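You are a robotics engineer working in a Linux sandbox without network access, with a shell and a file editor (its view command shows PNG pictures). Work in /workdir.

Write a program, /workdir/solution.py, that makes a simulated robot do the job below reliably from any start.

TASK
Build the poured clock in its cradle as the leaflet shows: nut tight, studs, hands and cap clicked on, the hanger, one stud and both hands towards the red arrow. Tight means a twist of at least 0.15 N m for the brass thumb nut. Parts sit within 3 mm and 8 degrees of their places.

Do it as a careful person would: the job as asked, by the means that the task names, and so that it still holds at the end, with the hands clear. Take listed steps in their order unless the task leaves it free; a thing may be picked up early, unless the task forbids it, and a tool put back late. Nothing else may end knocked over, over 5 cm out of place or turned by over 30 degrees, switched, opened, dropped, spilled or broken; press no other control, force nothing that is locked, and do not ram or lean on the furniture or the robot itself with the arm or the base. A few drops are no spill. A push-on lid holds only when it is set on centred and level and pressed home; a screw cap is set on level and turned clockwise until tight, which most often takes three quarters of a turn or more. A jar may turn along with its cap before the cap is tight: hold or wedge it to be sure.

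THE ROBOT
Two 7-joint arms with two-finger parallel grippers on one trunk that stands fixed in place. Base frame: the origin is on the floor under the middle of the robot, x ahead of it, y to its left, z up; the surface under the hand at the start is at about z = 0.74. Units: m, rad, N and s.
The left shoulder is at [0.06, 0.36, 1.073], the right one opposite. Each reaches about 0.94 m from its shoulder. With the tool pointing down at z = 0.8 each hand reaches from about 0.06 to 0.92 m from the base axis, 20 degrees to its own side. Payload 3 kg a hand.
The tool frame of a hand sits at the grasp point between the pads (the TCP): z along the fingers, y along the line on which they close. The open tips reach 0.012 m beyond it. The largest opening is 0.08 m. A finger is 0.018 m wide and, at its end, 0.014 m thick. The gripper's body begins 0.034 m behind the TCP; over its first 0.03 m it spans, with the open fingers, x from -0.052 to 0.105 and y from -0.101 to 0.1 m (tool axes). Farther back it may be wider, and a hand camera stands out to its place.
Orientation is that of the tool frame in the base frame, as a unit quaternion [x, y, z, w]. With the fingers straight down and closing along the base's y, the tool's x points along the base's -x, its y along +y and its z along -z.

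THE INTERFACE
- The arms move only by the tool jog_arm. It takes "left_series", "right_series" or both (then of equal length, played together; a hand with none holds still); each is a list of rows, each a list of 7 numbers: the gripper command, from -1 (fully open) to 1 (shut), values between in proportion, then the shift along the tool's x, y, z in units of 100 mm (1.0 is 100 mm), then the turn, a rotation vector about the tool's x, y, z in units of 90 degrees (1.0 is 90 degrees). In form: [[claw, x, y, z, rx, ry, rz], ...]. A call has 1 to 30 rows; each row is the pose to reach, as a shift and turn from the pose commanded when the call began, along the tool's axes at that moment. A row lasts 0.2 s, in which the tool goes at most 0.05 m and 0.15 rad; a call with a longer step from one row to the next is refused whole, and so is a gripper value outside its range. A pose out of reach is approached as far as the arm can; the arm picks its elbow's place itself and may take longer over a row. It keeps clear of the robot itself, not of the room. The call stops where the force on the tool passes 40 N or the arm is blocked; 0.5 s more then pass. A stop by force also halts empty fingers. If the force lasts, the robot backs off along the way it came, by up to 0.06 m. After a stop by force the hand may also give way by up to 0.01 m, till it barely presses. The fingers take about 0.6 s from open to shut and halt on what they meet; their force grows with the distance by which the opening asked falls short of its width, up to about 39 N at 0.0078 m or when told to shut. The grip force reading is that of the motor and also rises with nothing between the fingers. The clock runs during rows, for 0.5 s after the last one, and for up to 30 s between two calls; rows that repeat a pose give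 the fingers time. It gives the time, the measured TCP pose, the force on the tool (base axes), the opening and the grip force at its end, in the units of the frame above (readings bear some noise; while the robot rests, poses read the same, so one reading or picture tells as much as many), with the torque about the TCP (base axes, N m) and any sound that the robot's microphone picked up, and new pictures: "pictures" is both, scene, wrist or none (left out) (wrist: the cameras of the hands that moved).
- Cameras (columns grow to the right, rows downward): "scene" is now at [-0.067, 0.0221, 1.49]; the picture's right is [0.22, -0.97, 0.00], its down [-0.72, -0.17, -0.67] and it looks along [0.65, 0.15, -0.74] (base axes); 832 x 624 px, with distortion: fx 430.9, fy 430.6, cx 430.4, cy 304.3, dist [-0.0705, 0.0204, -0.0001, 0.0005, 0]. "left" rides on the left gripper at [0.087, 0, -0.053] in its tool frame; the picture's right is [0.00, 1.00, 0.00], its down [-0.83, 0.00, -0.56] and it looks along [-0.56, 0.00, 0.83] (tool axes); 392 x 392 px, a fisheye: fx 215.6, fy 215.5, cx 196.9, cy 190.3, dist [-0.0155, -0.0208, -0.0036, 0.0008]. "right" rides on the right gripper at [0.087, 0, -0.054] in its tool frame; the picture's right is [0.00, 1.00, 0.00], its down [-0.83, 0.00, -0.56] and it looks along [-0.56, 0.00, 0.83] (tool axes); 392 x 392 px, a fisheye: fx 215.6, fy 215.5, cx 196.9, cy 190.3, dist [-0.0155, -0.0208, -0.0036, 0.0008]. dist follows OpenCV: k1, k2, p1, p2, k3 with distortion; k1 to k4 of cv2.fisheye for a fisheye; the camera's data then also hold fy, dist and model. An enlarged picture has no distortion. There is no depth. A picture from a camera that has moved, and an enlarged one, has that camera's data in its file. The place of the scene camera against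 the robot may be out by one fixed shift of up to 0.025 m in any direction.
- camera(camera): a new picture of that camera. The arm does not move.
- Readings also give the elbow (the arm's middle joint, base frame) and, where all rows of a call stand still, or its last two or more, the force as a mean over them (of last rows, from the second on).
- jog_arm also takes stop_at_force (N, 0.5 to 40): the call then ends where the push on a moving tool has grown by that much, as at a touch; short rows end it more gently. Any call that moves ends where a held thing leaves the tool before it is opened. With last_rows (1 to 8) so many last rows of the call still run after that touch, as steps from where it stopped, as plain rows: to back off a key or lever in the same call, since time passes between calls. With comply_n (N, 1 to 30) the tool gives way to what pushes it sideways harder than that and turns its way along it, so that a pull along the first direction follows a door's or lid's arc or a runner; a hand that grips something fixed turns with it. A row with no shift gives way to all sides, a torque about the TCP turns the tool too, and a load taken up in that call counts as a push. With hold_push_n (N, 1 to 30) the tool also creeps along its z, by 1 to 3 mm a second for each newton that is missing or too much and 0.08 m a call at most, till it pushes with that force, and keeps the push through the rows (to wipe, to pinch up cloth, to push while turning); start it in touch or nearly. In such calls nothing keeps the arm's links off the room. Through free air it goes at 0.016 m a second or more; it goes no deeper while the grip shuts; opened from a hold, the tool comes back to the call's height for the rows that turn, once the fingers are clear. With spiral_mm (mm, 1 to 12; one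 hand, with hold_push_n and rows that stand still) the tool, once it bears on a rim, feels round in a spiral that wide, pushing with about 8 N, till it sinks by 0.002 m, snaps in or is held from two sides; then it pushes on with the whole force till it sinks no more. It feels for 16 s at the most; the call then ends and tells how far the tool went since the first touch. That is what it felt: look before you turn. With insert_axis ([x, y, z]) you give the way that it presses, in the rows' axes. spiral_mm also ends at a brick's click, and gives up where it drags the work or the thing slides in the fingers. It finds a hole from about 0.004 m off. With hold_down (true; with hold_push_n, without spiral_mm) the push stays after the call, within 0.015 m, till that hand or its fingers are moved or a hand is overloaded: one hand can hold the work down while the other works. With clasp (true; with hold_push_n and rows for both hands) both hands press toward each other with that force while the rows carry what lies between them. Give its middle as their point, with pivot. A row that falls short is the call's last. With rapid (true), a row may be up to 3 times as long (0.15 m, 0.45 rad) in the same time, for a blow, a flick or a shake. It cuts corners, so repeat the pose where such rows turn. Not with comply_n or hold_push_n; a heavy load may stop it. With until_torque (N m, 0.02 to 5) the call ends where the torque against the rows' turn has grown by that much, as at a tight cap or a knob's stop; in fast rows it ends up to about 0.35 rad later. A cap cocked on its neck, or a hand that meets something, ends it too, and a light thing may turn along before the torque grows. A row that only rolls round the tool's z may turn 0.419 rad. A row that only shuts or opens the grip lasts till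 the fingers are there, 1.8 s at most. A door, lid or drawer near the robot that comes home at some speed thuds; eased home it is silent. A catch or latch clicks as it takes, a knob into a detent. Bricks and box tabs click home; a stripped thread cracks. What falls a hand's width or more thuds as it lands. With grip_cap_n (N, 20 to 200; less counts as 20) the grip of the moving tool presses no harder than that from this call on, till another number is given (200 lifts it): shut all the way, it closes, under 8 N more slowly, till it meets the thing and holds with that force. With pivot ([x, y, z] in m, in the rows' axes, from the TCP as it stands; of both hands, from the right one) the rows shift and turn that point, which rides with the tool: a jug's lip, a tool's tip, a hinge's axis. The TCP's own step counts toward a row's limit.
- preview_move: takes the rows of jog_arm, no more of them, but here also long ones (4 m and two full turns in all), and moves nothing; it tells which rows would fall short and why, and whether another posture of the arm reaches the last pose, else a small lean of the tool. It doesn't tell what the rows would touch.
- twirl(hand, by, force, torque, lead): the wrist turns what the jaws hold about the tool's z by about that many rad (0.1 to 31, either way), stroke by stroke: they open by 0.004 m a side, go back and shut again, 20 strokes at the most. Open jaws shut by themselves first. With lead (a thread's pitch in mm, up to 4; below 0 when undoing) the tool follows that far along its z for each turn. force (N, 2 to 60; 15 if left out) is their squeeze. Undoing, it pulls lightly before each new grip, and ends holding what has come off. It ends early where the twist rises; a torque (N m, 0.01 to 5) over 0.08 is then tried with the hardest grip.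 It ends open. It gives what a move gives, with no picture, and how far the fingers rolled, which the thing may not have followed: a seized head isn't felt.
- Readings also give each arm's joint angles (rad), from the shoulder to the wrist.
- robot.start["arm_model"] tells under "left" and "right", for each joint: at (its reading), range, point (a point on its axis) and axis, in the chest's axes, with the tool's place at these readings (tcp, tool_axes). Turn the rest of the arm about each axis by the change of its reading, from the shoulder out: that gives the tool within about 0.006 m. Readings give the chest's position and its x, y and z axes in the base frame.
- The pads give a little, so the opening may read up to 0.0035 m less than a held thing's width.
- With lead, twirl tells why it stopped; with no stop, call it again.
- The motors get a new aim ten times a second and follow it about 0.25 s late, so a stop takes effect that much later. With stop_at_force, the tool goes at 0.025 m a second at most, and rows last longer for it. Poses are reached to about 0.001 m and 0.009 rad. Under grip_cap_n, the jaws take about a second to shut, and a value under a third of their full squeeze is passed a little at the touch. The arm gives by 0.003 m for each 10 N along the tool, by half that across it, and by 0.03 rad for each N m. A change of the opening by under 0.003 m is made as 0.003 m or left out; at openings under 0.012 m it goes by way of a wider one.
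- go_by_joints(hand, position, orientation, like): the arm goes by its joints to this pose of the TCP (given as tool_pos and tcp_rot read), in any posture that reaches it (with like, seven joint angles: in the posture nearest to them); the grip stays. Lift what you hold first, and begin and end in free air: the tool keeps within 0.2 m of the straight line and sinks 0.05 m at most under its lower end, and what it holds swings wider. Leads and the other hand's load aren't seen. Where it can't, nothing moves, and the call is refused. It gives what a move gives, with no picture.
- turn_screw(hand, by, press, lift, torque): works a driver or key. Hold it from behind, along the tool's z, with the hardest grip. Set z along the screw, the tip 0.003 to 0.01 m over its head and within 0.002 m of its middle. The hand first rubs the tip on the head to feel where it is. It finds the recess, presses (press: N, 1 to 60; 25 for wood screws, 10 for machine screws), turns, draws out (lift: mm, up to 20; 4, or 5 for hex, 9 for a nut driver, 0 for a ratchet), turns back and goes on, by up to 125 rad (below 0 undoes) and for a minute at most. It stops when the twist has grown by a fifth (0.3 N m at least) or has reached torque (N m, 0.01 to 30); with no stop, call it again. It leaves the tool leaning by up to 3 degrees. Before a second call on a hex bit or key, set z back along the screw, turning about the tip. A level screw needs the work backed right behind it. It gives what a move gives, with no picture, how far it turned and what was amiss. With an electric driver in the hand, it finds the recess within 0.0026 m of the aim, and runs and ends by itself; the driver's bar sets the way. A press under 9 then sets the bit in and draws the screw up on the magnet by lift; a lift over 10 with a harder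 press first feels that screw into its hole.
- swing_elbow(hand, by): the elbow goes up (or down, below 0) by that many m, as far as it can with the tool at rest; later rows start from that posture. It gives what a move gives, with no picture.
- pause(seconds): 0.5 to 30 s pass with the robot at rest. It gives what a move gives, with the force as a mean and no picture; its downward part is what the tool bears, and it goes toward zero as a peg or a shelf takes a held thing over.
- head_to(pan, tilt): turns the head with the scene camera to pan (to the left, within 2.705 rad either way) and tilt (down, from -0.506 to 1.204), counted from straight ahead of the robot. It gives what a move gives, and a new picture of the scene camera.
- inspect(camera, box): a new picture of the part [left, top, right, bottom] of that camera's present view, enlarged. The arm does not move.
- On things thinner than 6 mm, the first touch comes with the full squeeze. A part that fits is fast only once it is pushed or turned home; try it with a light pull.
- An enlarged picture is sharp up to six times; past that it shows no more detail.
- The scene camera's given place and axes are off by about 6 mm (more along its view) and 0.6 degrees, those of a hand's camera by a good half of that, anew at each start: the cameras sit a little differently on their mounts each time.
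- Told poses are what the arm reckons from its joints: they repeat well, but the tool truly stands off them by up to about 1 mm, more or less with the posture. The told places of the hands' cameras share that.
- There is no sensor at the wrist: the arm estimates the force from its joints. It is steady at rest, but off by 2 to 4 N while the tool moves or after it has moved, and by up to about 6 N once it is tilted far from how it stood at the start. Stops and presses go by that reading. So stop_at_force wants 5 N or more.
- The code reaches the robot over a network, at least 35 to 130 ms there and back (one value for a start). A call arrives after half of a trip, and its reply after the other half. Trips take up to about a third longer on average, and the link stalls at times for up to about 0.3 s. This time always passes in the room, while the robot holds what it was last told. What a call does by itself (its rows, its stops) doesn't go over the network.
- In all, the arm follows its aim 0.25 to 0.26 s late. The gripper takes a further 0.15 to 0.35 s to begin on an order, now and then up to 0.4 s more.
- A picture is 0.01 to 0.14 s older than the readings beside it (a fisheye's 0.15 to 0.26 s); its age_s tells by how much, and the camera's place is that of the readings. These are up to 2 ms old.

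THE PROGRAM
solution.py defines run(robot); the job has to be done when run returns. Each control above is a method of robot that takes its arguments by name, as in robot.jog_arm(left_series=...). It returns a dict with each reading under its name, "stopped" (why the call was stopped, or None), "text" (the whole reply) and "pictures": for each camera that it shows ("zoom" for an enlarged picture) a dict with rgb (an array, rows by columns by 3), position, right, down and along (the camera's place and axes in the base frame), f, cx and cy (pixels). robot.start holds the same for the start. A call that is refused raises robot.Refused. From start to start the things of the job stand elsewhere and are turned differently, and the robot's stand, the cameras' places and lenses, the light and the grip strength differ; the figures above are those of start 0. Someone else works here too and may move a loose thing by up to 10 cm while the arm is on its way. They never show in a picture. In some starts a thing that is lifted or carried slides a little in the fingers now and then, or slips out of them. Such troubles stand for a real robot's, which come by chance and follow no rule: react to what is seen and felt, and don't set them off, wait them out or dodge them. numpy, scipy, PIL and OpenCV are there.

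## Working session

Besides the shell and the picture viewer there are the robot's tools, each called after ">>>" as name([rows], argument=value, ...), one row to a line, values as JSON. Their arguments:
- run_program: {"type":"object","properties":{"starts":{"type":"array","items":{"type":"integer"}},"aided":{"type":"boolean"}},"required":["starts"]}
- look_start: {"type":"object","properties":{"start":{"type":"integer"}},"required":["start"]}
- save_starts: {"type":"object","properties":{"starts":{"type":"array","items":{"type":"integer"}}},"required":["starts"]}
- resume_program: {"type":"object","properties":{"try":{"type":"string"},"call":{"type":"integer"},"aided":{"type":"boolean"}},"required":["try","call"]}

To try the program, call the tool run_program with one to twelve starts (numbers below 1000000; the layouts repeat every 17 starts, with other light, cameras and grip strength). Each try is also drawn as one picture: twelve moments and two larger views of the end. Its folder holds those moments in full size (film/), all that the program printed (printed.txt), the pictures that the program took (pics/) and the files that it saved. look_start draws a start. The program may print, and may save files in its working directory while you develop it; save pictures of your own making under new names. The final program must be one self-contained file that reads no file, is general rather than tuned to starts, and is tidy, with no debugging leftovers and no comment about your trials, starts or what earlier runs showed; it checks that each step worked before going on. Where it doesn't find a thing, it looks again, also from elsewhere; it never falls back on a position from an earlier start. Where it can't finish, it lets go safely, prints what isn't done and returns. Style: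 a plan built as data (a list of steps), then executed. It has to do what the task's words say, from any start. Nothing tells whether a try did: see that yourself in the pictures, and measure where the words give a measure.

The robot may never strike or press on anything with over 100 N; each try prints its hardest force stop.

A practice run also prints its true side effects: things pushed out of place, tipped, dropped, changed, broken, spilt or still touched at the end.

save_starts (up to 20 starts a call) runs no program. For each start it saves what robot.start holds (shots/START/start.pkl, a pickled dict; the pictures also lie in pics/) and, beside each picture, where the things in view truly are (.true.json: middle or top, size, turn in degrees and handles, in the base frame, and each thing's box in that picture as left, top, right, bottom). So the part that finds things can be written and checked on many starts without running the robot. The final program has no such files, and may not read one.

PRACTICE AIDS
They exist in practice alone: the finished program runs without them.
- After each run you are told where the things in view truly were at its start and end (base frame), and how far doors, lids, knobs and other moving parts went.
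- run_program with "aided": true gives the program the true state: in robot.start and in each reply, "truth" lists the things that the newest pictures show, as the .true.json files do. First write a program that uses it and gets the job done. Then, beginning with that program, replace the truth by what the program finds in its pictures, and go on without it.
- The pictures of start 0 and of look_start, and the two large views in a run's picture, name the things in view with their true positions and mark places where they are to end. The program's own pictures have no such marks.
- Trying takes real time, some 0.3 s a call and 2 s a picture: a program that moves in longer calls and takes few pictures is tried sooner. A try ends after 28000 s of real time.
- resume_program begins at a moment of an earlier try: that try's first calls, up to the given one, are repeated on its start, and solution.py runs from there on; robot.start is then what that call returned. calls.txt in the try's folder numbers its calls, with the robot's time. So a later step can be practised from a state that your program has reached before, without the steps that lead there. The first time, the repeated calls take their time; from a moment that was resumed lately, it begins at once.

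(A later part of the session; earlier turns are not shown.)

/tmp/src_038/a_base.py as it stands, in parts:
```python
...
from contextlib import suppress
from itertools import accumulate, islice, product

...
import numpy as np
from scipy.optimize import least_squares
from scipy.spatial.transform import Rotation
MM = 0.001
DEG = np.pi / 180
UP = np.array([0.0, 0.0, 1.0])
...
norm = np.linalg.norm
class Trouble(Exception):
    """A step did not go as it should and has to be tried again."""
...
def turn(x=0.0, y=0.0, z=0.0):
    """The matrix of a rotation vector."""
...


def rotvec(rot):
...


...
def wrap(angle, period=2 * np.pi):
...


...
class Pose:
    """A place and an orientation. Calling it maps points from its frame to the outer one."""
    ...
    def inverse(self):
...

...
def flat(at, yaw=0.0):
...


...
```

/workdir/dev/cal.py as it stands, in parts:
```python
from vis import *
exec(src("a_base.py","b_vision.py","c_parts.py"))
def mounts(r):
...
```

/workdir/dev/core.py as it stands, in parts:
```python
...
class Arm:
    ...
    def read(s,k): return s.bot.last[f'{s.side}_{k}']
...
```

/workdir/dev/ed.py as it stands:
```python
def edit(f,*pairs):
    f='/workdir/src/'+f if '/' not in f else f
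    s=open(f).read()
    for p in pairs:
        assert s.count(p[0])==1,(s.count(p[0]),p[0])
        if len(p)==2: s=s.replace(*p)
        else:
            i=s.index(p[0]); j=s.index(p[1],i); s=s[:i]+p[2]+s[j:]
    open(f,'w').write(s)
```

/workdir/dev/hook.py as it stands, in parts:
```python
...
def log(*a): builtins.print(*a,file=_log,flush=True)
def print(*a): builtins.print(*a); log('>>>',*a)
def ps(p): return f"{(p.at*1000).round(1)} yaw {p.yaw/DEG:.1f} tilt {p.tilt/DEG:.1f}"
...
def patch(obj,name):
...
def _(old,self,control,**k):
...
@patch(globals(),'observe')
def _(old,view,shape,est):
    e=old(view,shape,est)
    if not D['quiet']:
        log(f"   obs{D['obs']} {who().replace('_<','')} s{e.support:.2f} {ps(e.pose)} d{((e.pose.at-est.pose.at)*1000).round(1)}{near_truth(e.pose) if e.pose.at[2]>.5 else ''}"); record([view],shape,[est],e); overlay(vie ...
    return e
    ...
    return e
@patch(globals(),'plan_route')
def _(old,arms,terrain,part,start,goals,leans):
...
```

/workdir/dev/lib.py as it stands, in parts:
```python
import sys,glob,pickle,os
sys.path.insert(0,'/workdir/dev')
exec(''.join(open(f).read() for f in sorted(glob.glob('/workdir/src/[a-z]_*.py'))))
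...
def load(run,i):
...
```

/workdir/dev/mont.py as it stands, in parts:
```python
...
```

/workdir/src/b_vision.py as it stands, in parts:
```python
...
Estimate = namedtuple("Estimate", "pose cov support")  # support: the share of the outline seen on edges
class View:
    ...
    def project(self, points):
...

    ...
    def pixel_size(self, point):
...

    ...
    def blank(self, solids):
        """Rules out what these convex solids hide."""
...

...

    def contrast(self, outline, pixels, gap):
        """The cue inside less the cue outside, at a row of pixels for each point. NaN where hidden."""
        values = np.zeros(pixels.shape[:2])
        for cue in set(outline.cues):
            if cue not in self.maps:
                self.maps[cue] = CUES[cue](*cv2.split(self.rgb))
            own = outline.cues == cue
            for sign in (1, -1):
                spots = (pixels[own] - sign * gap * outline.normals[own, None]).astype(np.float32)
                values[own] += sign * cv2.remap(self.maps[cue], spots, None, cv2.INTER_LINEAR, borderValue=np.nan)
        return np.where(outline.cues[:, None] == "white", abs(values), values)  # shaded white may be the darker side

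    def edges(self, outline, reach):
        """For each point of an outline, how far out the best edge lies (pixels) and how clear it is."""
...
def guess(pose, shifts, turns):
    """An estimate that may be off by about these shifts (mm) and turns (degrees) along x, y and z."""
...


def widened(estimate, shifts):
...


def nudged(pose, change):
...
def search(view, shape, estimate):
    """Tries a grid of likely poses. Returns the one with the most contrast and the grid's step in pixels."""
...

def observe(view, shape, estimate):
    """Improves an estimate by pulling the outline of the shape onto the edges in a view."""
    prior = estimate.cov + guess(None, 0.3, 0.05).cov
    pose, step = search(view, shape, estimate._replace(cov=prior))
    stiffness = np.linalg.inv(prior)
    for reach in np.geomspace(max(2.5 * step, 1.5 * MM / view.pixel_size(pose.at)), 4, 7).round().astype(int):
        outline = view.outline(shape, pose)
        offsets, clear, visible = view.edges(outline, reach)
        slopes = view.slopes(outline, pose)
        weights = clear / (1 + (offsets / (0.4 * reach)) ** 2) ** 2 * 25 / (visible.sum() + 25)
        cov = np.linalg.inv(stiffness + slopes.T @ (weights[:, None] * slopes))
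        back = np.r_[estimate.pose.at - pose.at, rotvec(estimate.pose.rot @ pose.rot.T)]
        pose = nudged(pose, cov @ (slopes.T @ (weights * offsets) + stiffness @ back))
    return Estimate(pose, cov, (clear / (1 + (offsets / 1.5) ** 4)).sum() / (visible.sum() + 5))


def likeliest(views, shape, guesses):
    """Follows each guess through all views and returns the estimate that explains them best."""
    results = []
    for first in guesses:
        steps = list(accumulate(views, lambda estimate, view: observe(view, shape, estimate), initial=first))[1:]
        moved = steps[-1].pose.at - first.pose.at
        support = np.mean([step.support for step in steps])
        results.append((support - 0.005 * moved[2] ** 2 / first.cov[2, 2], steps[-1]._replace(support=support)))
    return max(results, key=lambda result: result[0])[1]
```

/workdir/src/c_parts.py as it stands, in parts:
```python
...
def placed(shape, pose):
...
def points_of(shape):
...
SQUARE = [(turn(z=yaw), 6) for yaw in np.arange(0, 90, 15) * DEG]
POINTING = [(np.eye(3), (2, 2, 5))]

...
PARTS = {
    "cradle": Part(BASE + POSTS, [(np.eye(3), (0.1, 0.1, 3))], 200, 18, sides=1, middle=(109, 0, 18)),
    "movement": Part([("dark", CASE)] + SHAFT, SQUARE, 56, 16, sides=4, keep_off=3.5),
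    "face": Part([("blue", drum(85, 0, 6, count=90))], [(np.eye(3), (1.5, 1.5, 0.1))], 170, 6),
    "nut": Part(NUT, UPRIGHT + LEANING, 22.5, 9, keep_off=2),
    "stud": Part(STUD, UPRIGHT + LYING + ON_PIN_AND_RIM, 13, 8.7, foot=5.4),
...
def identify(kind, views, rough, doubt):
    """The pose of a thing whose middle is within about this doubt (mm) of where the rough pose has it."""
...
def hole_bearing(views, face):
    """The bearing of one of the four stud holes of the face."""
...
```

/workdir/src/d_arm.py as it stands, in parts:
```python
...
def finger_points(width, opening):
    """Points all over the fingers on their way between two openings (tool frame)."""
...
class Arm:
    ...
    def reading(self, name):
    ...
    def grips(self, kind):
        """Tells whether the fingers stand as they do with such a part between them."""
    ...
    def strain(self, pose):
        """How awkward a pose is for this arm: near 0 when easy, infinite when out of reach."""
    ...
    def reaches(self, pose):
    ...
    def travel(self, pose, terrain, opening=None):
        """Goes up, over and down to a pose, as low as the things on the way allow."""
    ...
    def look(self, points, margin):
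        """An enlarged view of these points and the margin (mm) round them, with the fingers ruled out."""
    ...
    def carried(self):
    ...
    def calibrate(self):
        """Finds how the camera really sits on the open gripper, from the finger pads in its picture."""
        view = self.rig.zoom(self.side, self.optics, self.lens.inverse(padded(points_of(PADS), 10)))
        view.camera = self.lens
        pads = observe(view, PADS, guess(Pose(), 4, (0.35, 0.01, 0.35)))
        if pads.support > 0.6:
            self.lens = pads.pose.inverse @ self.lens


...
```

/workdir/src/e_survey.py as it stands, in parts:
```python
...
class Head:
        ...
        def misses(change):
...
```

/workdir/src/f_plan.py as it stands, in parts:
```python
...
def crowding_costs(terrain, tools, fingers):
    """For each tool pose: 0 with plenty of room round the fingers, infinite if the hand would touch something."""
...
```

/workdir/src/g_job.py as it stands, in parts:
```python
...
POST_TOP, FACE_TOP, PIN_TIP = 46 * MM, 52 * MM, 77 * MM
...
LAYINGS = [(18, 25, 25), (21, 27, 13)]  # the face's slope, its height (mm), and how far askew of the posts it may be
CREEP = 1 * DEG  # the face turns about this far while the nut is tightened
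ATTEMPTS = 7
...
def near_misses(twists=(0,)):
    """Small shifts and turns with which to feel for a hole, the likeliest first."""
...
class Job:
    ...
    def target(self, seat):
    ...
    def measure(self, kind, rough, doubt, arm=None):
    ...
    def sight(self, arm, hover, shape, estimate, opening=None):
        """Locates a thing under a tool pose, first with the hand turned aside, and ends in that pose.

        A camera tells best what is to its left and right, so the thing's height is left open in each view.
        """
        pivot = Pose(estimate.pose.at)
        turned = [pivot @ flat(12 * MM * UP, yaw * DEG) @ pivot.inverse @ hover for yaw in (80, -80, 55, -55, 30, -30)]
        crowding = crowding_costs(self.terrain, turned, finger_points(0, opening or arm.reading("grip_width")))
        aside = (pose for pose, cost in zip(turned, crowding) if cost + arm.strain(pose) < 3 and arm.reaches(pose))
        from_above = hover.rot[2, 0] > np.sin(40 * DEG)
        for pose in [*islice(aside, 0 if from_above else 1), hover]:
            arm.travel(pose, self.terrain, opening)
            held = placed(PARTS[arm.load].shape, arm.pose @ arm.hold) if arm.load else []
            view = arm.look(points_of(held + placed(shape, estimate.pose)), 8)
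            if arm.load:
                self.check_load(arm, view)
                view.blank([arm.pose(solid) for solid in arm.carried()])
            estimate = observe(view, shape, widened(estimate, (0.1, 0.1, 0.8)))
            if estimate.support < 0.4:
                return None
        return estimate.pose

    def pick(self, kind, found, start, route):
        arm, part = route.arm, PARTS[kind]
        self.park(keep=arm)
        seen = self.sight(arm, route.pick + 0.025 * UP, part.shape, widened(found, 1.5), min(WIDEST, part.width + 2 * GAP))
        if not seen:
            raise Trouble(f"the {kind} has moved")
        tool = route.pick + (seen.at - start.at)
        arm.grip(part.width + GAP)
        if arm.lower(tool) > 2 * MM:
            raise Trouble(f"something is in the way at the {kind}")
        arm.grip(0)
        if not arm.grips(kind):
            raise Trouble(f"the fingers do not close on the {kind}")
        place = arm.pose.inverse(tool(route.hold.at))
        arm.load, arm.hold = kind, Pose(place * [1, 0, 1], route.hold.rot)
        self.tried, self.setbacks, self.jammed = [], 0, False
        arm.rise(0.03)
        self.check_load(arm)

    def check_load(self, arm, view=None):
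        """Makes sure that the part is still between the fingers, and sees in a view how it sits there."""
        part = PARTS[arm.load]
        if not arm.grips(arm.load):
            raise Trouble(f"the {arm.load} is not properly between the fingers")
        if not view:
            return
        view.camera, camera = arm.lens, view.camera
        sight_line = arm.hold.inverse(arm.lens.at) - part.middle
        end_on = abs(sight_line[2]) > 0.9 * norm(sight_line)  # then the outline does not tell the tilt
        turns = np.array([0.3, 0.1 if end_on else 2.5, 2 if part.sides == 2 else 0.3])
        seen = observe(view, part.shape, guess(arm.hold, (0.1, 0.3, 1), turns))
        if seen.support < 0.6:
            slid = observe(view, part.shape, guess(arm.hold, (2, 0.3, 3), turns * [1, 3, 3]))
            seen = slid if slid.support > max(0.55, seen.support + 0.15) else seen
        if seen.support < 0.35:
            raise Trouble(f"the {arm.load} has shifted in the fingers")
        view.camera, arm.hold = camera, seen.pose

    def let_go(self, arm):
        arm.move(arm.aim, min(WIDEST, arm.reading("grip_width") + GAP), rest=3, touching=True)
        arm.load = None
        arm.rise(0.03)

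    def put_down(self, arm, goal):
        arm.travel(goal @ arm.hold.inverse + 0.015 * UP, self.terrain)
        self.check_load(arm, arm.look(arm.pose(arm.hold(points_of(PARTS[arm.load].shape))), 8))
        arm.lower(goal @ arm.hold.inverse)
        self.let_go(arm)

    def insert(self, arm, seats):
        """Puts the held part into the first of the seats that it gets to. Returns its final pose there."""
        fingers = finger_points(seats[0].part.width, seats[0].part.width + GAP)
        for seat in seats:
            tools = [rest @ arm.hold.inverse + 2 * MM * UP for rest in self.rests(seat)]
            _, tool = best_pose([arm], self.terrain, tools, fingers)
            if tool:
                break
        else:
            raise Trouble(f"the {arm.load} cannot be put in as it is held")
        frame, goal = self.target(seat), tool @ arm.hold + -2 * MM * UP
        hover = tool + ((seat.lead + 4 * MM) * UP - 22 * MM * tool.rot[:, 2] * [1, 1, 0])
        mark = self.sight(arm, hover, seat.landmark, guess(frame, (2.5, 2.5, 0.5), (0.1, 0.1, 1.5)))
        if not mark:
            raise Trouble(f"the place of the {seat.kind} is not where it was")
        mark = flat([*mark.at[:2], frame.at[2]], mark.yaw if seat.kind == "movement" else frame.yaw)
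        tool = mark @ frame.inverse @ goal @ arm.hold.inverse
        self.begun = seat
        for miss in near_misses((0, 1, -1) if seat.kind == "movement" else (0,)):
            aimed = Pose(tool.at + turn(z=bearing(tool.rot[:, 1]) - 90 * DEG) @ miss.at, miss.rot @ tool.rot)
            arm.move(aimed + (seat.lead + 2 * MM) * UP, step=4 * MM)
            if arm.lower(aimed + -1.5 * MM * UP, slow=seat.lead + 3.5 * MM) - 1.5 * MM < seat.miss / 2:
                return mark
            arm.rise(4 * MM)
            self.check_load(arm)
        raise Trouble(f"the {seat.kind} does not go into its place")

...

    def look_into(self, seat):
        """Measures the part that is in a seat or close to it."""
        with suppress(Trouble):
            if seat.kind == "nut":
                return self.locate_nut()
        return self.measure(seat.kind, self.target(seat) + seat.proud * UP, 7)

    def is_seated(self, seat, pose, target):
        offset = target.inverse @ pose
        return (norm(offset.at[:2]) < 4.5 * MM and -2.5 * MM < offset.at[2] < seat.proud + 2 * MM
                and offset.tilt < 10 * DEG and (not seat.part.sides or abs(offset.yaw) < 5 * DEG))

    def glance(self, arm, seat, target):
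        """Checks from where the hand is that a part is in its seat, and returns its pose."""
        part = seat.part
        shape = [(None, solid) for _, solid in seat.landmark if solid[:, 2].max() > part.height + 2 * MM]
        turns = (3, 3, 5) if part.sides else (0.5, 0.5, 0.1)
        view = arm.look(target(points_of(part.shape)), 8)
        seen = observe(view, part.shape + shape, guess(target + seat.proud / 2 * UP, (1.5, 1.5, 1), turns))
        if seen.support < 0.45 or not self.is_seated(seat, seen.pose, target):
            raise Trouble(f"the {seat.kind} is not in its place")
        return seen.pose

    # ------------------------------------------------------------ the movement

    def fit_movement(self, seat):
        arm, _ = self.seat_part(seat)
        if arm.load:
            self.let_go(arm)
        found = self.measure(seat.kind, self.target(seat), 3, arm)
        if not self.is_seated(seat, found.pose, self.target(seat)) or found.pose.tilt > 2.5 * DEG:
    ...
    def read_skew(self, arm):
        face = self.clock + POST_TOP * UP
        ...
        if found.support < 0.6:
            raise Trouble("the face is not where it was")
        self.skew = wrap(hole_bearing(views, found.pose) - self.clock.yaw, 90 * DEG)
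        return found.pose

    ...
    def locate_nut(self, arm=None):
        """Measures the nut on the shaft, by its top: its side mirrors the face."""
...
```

```bash
cd /workdir; cat > /tmp/e.py <<'EOF'
import sys; sys.path.insert(0,'/workdir/dev')
from ed import edit
edit('a_base.py',("from itertools import accumulate, islice, product","from itertools import accumulate, chain, islice, product"))
edit('b_vision.py',
("def observe(view, shape, estimate):","def likeliest(",
'''def observe(view, shape, estimate, blur=1.5):
    """Improves an estimate by pulling the outline of the shape onto the edges in a view.

    Blur makes a thing look larger or smaller all round, by about this many pixels. That swell is fitted too.
    """
    prior = estimate.cov + guess(None, 0.3, 0.05).cov
    pose, step = search(view, shape, estimate._replace(cov=prior))
    stiffness, swell = block_diag(np.linalg.inv(prior), blur ** -2), 0.0
    for reach in np.geomspace(max(2.5 * step, 1.5 * MM / view.pixel_size(pose.at)), 4, 7).round().astype(int):
        outline = view.outline(shape, pose)
        offsets, clear, visible = view.edges(outline, reach)
        slopes = np.c_[view.slopes(outline, pose), np.ones(len(offsets))]
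        weights = clear / (1 + ((offsets - swell) / (0.4 * reach)) ** 2) ** 2 * 25 / (visible.sum() + 25)
        cov = np.linalg.inv(stiffness + slopes.T @ (weights[:, None] * slopes))
        back = np.r_[estimate.pose.at - pose.at, rotvec(estimate.pose.rot @ pose.rot.T), 0]
        *change, swell = cov @ (slopes.T @ (weights * offsets) + stiffness @ back)
        pose = nudged(pose, change)
    return Estimate(pose, cov[:6, :6], (clear / (1 + ((offsets - swell) / 1.5) ** 4)).sum() / (visible.sum() + 5))


'''),
("    def contrast(self, outline, pixels, gap):",
'''    def is_dazzled(self, shape, pose):
        """Tells whether a mirrored lamp whites out what is round a thing."""
        outline = self.outline(shape, pose)
        pixels = self.project(outline.points) + outline.normals * 4 * MM / self.pixel_size(pose.at)
        shades = cv2.remap(self.rgb.min(2), pixels[None].astype(np.float32), None, cv2.INTER_NEAREST, borderValue=np.nan)
        return (shades > 240).sum() > 0.35 * np.isfinite(shades).sum()

    def contrast(self, outline, pixels, gap):'''),
)
edit('a_base.py',("from scipy.optimize","from scipy.linalg import block_diag\nfrom scipy.optimize"))
edit('d_arm.py',("guess(Pose(), 4, (0.35, 0.01, 0.35)))","guess(Pose(), 4, (0.35, 0.01, 0.35)), blur=0.01)"))
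edit('c_parts.py',("POINTING = [(np.eye(3), (2, 2, 5))]","POINTING = [(np.eye(3), (2, 2, 5)), (turn(y=20 * DEG), 5)]"))
edit('g_job.py',
("        A camera tells best what is to its left and right,","    def pick(",
'''        A camera tells best what is to its left and right, so the thing's height is left open in each view.
        For a view that fails, there is one from another side.
        """
        pivot, way = Pose(estimate.pose.at), (-1) ** self.attempt * DEG
        turned = [pivot @ flat(12 * MM * UP, yaw * way) @ pivot.inverse @ hover for yaw in (80, -80, 55, -55, 30, -30)]
        crowding = crowding_costs(self.terrain, turned, finger_points(0, opening or arm.reading("grip_width")))
        aside = (pose for pose, cost in zip(turned, crowding) if cost + arm.strain(pose) < 3 and arm.reaches(pose))
        from_above = hover.rot[2, 0] > np.sin(40 * DEG)
        stations = [*islice(aside, 0 if from_above else 1), hover]
        wanted = len(stations)
        for pose in chain(stations, islice(aside, 2)):
            arm.travel(pose, self.terrain, opening)
            seen = self.spot(arm, shape, widened(estimate, (0.1, 0.1, 0.8)))
            estimate, wanted = seen or estimate, wanted - bool(seen)
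            if not wanted:
                if pose is not hover:
                    arm.travel(hover, self.terrain, opening)
                return estimate.pose
        return None

    def spot(self, arm, shape, estimate):
        """Improves an estimate, and that of the held part, from where the hand is. None if the view does not tell."""
        held = placed(PARTS[arm.load].shape, arm.pose @ arm.hold) if arm.load else []
        view = arm.look(points_of(held + placed(shape, estimate.pose)), 8)
        if arm.load:
            self.check_load(arm)
            if view.is_dazzled(PARTS[arm.load].shape, arm.pose @ arm.hold) or not self.see_load(arm, view):
                return None
            view.blank([arm.pose(solid) for solid in arm.carried()])
        seen = observe(view, shape, estimate)
        return seen if seen.support > 0.45 and not view.is_dazzled(shape, estimate.pose) else None

'''),
("    def check_load(self, arm, view=None):","    def let_go(",
'''    def check_load(self, arm):
        if not arm.grips(arm.load):
            raise Trouble(f"the {arm.load} is not properly between the fingers")

    def see_load(self, arm, view):
        """Sees how the held part sits between the fingers, and tells whether that could be made out."""
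        part = PARTS[arm.load]
        view.camera, camera = arm.lens, view.camera
        sight_line = arm.hold.inverse(arm.lens.at) - part.middle
        end_on = abs(sight_line[2]) > 0.9 * norm(sight_line)  # then the outline does not tell the tilt
        turns = np.array([0.3, 0.1 if end_on else 2.5, 2 if part.sides == 2 else 0.3])
        seen = observe(view, part.shape, guess(arm.hold, (0.1, 0.3, 1), turns))
        if seen.support < 0.6:
            slid = observe(view, part.shape, guess(arm.hold, (2, 0.3, 3), turns * [1, 3, 3]))
            seen = slid if slid.support > max(0.55, seen.support + 0.15) else seen
        view.camera, arm.hold = camera, seen.pose if seen.support > 0.35 else arm.hold
        return seen.support > 0.35

'''),
("        self.check_load(arm, arm.look(arm.pose(arm.hold(points_of(PARTS[arm.load].shape))), 8))\n",
 "        self.check_load(arm)\n        if not self.see_load(arm, arm.look(arm.pose(np.vstack(arm.carried())), 8)):\n            raise Trouble(f\"the {arm.load} has shifted in the fingers\")\n"),
('raise Trouble(f"the place of the {seat.kind} is not where it was")','raise Trouble(f"the {seat.kind} and its place are not seen where they were")'),
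("        for miss in near_misses((0, 1, -1) if seat.kind == \"movement\" else (0,)):\n",
 "        misses = near_misses((0, 1, -1) if seat.kind == \"movement\" else (0,))\n        for miss, too_high in [*product(misses[:9], [seat.miss / 6]), *product(misses, [seat.miss / 2])]:\n"),
("- 1.5 * MM < seat.miss / 2:","- 1.5 * MM < too_high:"),
('''        """Puts the held part into the first of the seats that it gets to. Returns its final pose there."""''',
 '''        """Puts the held part into the first of the seats that it gets to. Returns its final pose there.

        A doubtful depth is taken for good only after the part has gone no deeper all round.
        """'''),
("    def look_into(self, seat):","    def is_seated(",
'''    def look_into(self, seat, arm=None):
        """Measures the part that is in a seat or close to it."""
        with suppress(Trouble):
            if seat.kind == "nut":
                return self.locate_nut(arm)
        return self.measure(seat.kind, self.target(seat) + seat.proud * UP, 7, arm)

'''),
('''        """Checks from where the hand is that a part is in its seat, and returns its pose."""''',
 '''        """Checks that a part is in its seat, from where the hand is if that will do, and returns its pose."""'''),
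("        view = arm.look(target(points_of(part.shape)), 8)\n","    # ------------------------------------------------------------ the movement",
'''        seen = self.spot(arm, part.shape + shape, guess(target + seat.proud / 2 * UP, (1.5, 1.5, 1), turns))
        if not seen or not self.is_seated(seat, seen.pose, target):
            station = arm.aim
            seen = self.look_into(seat, arm)
            if not self.is_seated(seat, seen.pose, target):
                raise Trouble(f"the {seat.kind} is not in its place")
            arm.travel(station, self.terrain)
        return seen.pose

'''),
("        self.skew = wrap(hole_bearing(views, found.pose) - self.clock.yaw, 90 * DEG)\n",
 "        self.clock = flat(found.pose.at - POST_TOP * UP, self.clock.yaw)\n        self.skew = wrap(hole_bearing(views, found.pose) - self.clock.yaw, 90 * DEG)\n"),
)
EOF
python3 /tmp/e.py
python3 - <<'EOF'
import re
s=open('/workdir/dev/hook.py').read()
s=s.replace("def _(old,view,shape,est):\n    e=old(view,shape,est)","def _(old,view,shape,est,**k):\n    e=old(view,shape,est,**k)")
s=s.replace("@patch(globals(),'plan_route')","@patch(View,'is_dazzled')\ndef _(old,*a):\n    r=old(*a)\n    if r: log('   dazzled')\n    return r\n@patch(globals(),'plan_route')")
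open('/workdir/dev/hook.py','w').write(s)
EOF
cat > dev/t29.py <<'EOF'
from lib import *
import re
n=0
for f in sorted(glob.glob('/workdir/runs/04[016]*/log.txt'))+sorted(glob.glob('/workdir/runs/03[89]*/log.txt')):
    run=f.split('/')[-2]; step=None
    for l in open(f):
        m=re.match(r'=== step (\d+)',l)
        if m: step=int(m[1])
        m=re.match(r'\s+obs(\d+) (glance|sight<pick|sight<insert|check_load)\S* s([\d.]+)',l)
        if not m: continue
        views,shape,gs=load(run,int(m[1])); n+=1
        if views[0].is_dazzled(shape,gs[0].pose): print(run,step,m[1],m[2],m[3])
print(n)
for i in (110,112,114,116,118,120,122):
    views,shape,gs=load('046_start8',i); rough=gs[0].pose
    e=identify('yellow hand',views,rough,7); print(i,ps(e.pose),e.support)
EOF
cd dev; python3 t29.py
```

```text
1274
110 [750.9  93.8 808. ] yaw 76.8 tilt 22.2 0.874927125408687
112 [751.7  94.  807.9] yaw 76.7 tilt 21.7 0.9048964073847172
114 [751.   94.1 808.1] yaw 77.0 tilt 21.7 0.9155738311570767
116 [750.9  94.  808.5] yaw 76.8 tilt 22.3 0.8854943796835925
118 [753.1  91.6 795.2] yaw 81.7 tilt 1.3 0.3509260904567245
120 [751.5  94.4 808.5] yaw 76.6 tilt 21.7 0.9068466629105738
122 [754.7  91.7 796.3] yaw 83.3 tilt 0.5 0.6390056968720452
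```

```bash
cd /workdir/dev; cat > t29b.py <<'EOF'
from lib import *
import re
rows=[]
for f in sorted(glob.glob('/workdir/runs/04[016]*/log.txt'))+sorted(glob.glob('/workdir/runs/03[89]*/log.txt')):
    run=f.split('/')[-2]; step=None
    for l in open(f):
        m=re.match(r'=== step (\d+)',l)
        if m: step=int(m[1])
        m=re.match(r'\s+obs(\d+) (glance|sight<pick|sight<insert|check_load)\S* s([\d.]+)',l)
        if not m: continue
        views,shape,gs=load(run,int(m[1])); v=views[0]; pose=gs[0].pose
        o=v.outline(shape,pose); r=[]
        for d in (0,2,4):
            px=v.project(o.points)+o.normals*d*MM/v.pixel_size(pose.at)
            sh=cv2.remap(v.rgb.min(2), px[None].astype(np.float32), None, cv2.INTER_NEAREST, borderValue=np.nan)
            r+=[(sh>t).sum()/max(1,np.isfinite(sh).sum()) for t in (215,240)]
        if max(r[2:])>0.15: print(run,step,m[1],m[2],m[3],np.round(r,2))
EOF
python3 t29b.py
```

```text
041_start12 4 52 check_load 0.81 [0.   0.   0.32 0.   0.32 0.  ]
041_start12 8 92 check_load 0.77 [0.   0.   0.05 0.   0.16 0.  ]
041_start13 8 97 check_load 0.60 [0.   0.   0.19 0.   0.07 0.  ]
041_start13 8 98 check_load 0.60 [0.   0.   0.19 0.   0.07 0.  ]
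046_start15 8 90 check_load 0.73 [0.   0.   0.24 0.21 0.19 0.09]
046_start15 8 91 sight<insert 0.36 [0.72 0.54 0.57 0.39 0.27 0.16]
046_start15 8 92 check_load 0.77 [0.   0.   0.25 0.22 0.23 0.19]
046_start15 8 93 sight<insert 0.34 [0.74 0.64 0.64 0.43 0.35 0.22]
046_start15 8 98 check_load 0.73 [0.12 0.   0.25 0.21 0.17 0.12]
046_start15 8 99 sight<insert 0.35 [0.68 0.61 0.6  0.44 0.38 0.22]
046_start15 8 100 check_load 0.74 [0.   0.   0.32 0.25 0.26 0.17]
046_start15 8 101 sight<insert 0.39 [0.83 0.59 0.59 0.43 0.35 0.29]
046_start15 8 106 check_load 0.72 [0.1  0.04 0.23 0.18 0.2  0.14]
046_start15 8 107 sight<insert 0.34 [0.72 0.57 0.56 0.36 0.27 0.06]
046_start15 8 108 check_load 0.79 [0.   0.   0.25 0.22 0.24 0.13]
046_start15 8 109 sight<insert 0.33 [0.75 0.55 0.59 0.39 0.38 0.14]
046_start15 8 114 check_load 0.75 [0.   0.   0.25 0.22 0.22 0.11]
046_start15 8 115 sight<insert 0.32 [0.75 0.6  0.6  0.49 0.4  0.22]
046_start16 9 102 glance 0.91 [0.33 0.19 0.18 0.15 0.   0.  ]
046_start2 5 58 check_load 0.75 [0.23 0.21 0.24 0.23 0.2  0.2 ]
046_start2 8 94 check_load 0.81 [0.   0.   0.28 0.   0.32 0.  ]
046_start2 9 104 check_load 0.83 [0.19 0.   0.42 0.07 0.38 0.2 ]
046_start2 10 112 check_load 0.75 [0.   0.   0.14 0.   0.33 0.  ]
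046_start3 8 86 check_load 0.80 [0.   0.   0.1  0.   0.22 0.  ]
046_start3 9 96 check_load 0.84 [0.   0.   0.24 0.   0.19 0.  ]
038_start0 6 68 check_load 0.82 [0.   0.   0.12 0.   0.22 0.  ]
038_start0 10 101 sight<pick 0.92 [0.22 0.   0.31 0.   0.33 0.  ]
038_start0 10 106 check_load 0.83 [0.   0.   0.32 0.32 0.32 0.32]
038_start2 4 47 check_load 0.43 [0.12 0.01 0.15 0.13 0.12 0.12]
038_start2 4 48 check_load 0.38 [0.12 0.01 0.15 0.13 0.12 0.12]
038_start2 5 58 check_load 0.71 [0.05 0.   0.18 0.16 0.15 0.14]
038_start2 8 91 check_load 0.68 [0.   0.   0.31 0.01 0.38 0.14]
039_start5 7 78 glance 0.69 [0.   0.   0.03 0.   0.15 0.  ]
```

```bash
cd /workdir; python3 - <<'EOF'
import sys; sys.path.insert(0,'/workdir/dev')
from ed import edit
edit('b_vision.py',("outline.normals * 4 * MM /","outline.normals * 2 * MM /"),("(shades > 240).sum() > 0.35 * np","(shades > 215).sum() > 0.5 * np"))
EOF
for r in runs/046*; do echo "== $r: $(grep 'skew ' $r/log.txt | grep -v obs | awk '{printf "%s ", $2}')"; done; W=170 dev/lg 046_start3 10 10 | head -8;  W=170 dev/lg 046_start14 1 1 | head -8; W=170 dev/lg 046_start16 1 1 | head -8; dev/ob 046_start3 "[100,101,102,103]" 4 400
```

```text
== runs/046_start1: -41.5 -2.0 -3.5 -4.5 -0.5 0.5 
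== runs/046_start14: 9.5 -0.0 -0.0 
== runs/046_start15: 2.0 -1.0 1.0 
== runs/046_start16: -19.5 -6.5 -2.0 -1.5 
== runs/046_start2: -2.0 -1.0 1.5 
== runs/046_start3: -4.0 -0.5 1.0 
== runs/046_start4: -22.0 -5.5 -3.5 -2.5 -2.0 
== runs/046_start8: -24.5 -1.5 -3.5 -5.0 -1.0 -0.0 
=== step 10 at call 427 real 892s: cap clicked on
 survey fac:[670 0] stu:[655 -1] whi:[675 0] cap:[732 -320]
 obs100 ident s0.44 [733.4 -320.5 748.9] y0.0 t0.1 d[1.1 0.3 0.1] || cap[665, -347, 753]y-96t0 stud[663, -71, 794]y-147t0
>>> cap clicked on: the cap is not where it was seen
 survey fac:[670 0] stu:[655 -1] whi:[675 0] cap:[662 -347]
 obs102 ident s0.88 [664,-347.6 748.6] y0.0 t0.1 d[2.3 0.5 0.4] || cap[665, -347, 753]y-96t0 stud[663, -71, 794]y-147t0
 route 1.0s right cost 0.87 mid [0,0,11] pick [664,-347.5 764.3] hd 0 ln 0 rl 0 place [662.5 0.4 830.7] hd 30 ln 0 rl 0
 obs104 sight<pick s0.92 [664.1 -347.6 748.7] y0.0 t0.1 d[0.1 0,0.2] || cap[665, -347, 753]y-96t0 stud[663, -71, 794]y-147t0
=== step 1 at call 17 real 27s: movement into the nest, hanger to the arrow
 survey cra:[743 -42] mov:[559 284] fac:[730 270] nut:[446 -239] stu:[810 -316],[779 -255],[680 -329],[879 -418] yel:[670 -233] whi:[671 -293] cap:[845 -404]
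 obs4 ident s0.04 [553.1 284.9 743.3] y11.7 t3.2 d[-6,0.9 -5.7] || movement[619, 227, 773]y-111t0 face[734, 273, 782]y12t0
>>> movement into the nest, hanger to the arrow: the movement is not where it was seen
 survey cra:[743 -42] mov:[622 230] fac:[730 270] nut:[446 -239] stu:[810 -316],[680 -329],[779 -255],[880 -419] yel:[669 -233] whi:[671 -293] cap:[845 -404]
 obs6 ident s0.88 [622.7 236.2 749.5] y68.4 t0.2 d[0.3 6.7 0.5] || movement[619, 227, 773]y-111t0 face[734, 273, 782]y12t0
 route 0.7s left cost 4.56 mid [-6,0,13.8] pick [616,238.9 770.7] hd -22 ln -5 rl 0 place [742.7 -35.5 792.5] hd -101 ln -5 rl 0
 obs8 sight<pick s0.87 [623.2 236.2 749.7] y-111.6 t0.1 d[0.5 0,0.2] || movement[619, 227, 773]y-111t0 face[734, 273, 782]y12t0
=== step 1 at call 16 real 28s: movement into the nest, hanger to the arrow
 survey cra:[653 123] mov:[527 373] fac:[694 439] nut:[540 -63] stu:[679 -250],[690 -38],[721 -247],[643 -172] yel:[603 -82] whi:[609 -142] cap:[747 -148]
 obs4 ident s0.18 [546.3 373.1 752.5] y98.0 t14.4 d[19.6 0.2 3.5] || movement[594, 384, 773]y-161t0 face[698, 428, 782]y-4t0
>>> movement into the nest, hanger to the arrow: the movement is not where it was seen
 survey cra:[653 123] mov:[596 397] fac:[694 439] nut:[540 -63] stu:[679 -250],[690 -38],[721 -247],[643 -172] yel:[603 -82] whi:[609 -142] cap:[747 -148]
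 obs6 ident s0.82 [601.3 386.7 749.1] y19.2 t0.5 d[5.3 -10,0.1] || movement[594, 384, 773]y-161t0 face[698, 428, 782]y-4t0
 route 0.4s left cost 1.04 mid [0,0,8.2] pick [601.4 386.8 765.3] hd 19 ln 0 rl 0 place [652.3 121,787.1] hd 13 ln 0 rl 0
 obs8 sight<pick s0.81 [601.9 386.9 748.9] y-160.9 t0.3 d[0.6 0.2 0.1] || movement[594, 384, 773]y-161t0 face[698, 428, 782]y-4t0
```

View /tmp/m.png

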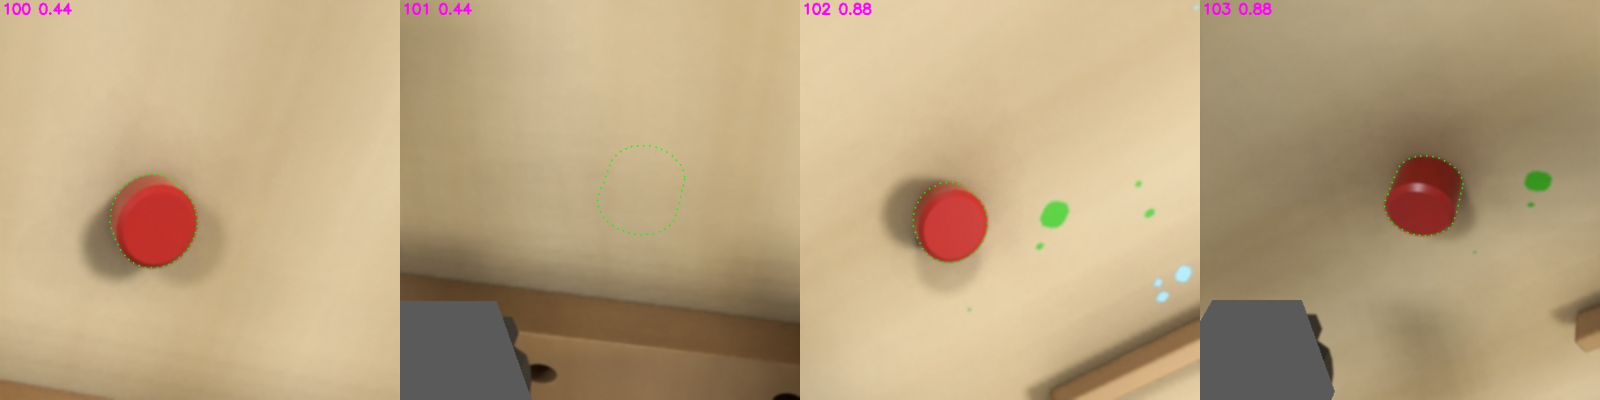

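```bash
cd /workdir; sed -i 's/^CREEP = 1 \* DEG/CREEP = 0.6 * DEG/' src/g_job.py; dev/mk 10 7; df -h /workdir | tail -1; du -sh runs
```

```text
/dev/vda        252G  5.7G   76G   7% /
4.2G	runs
```

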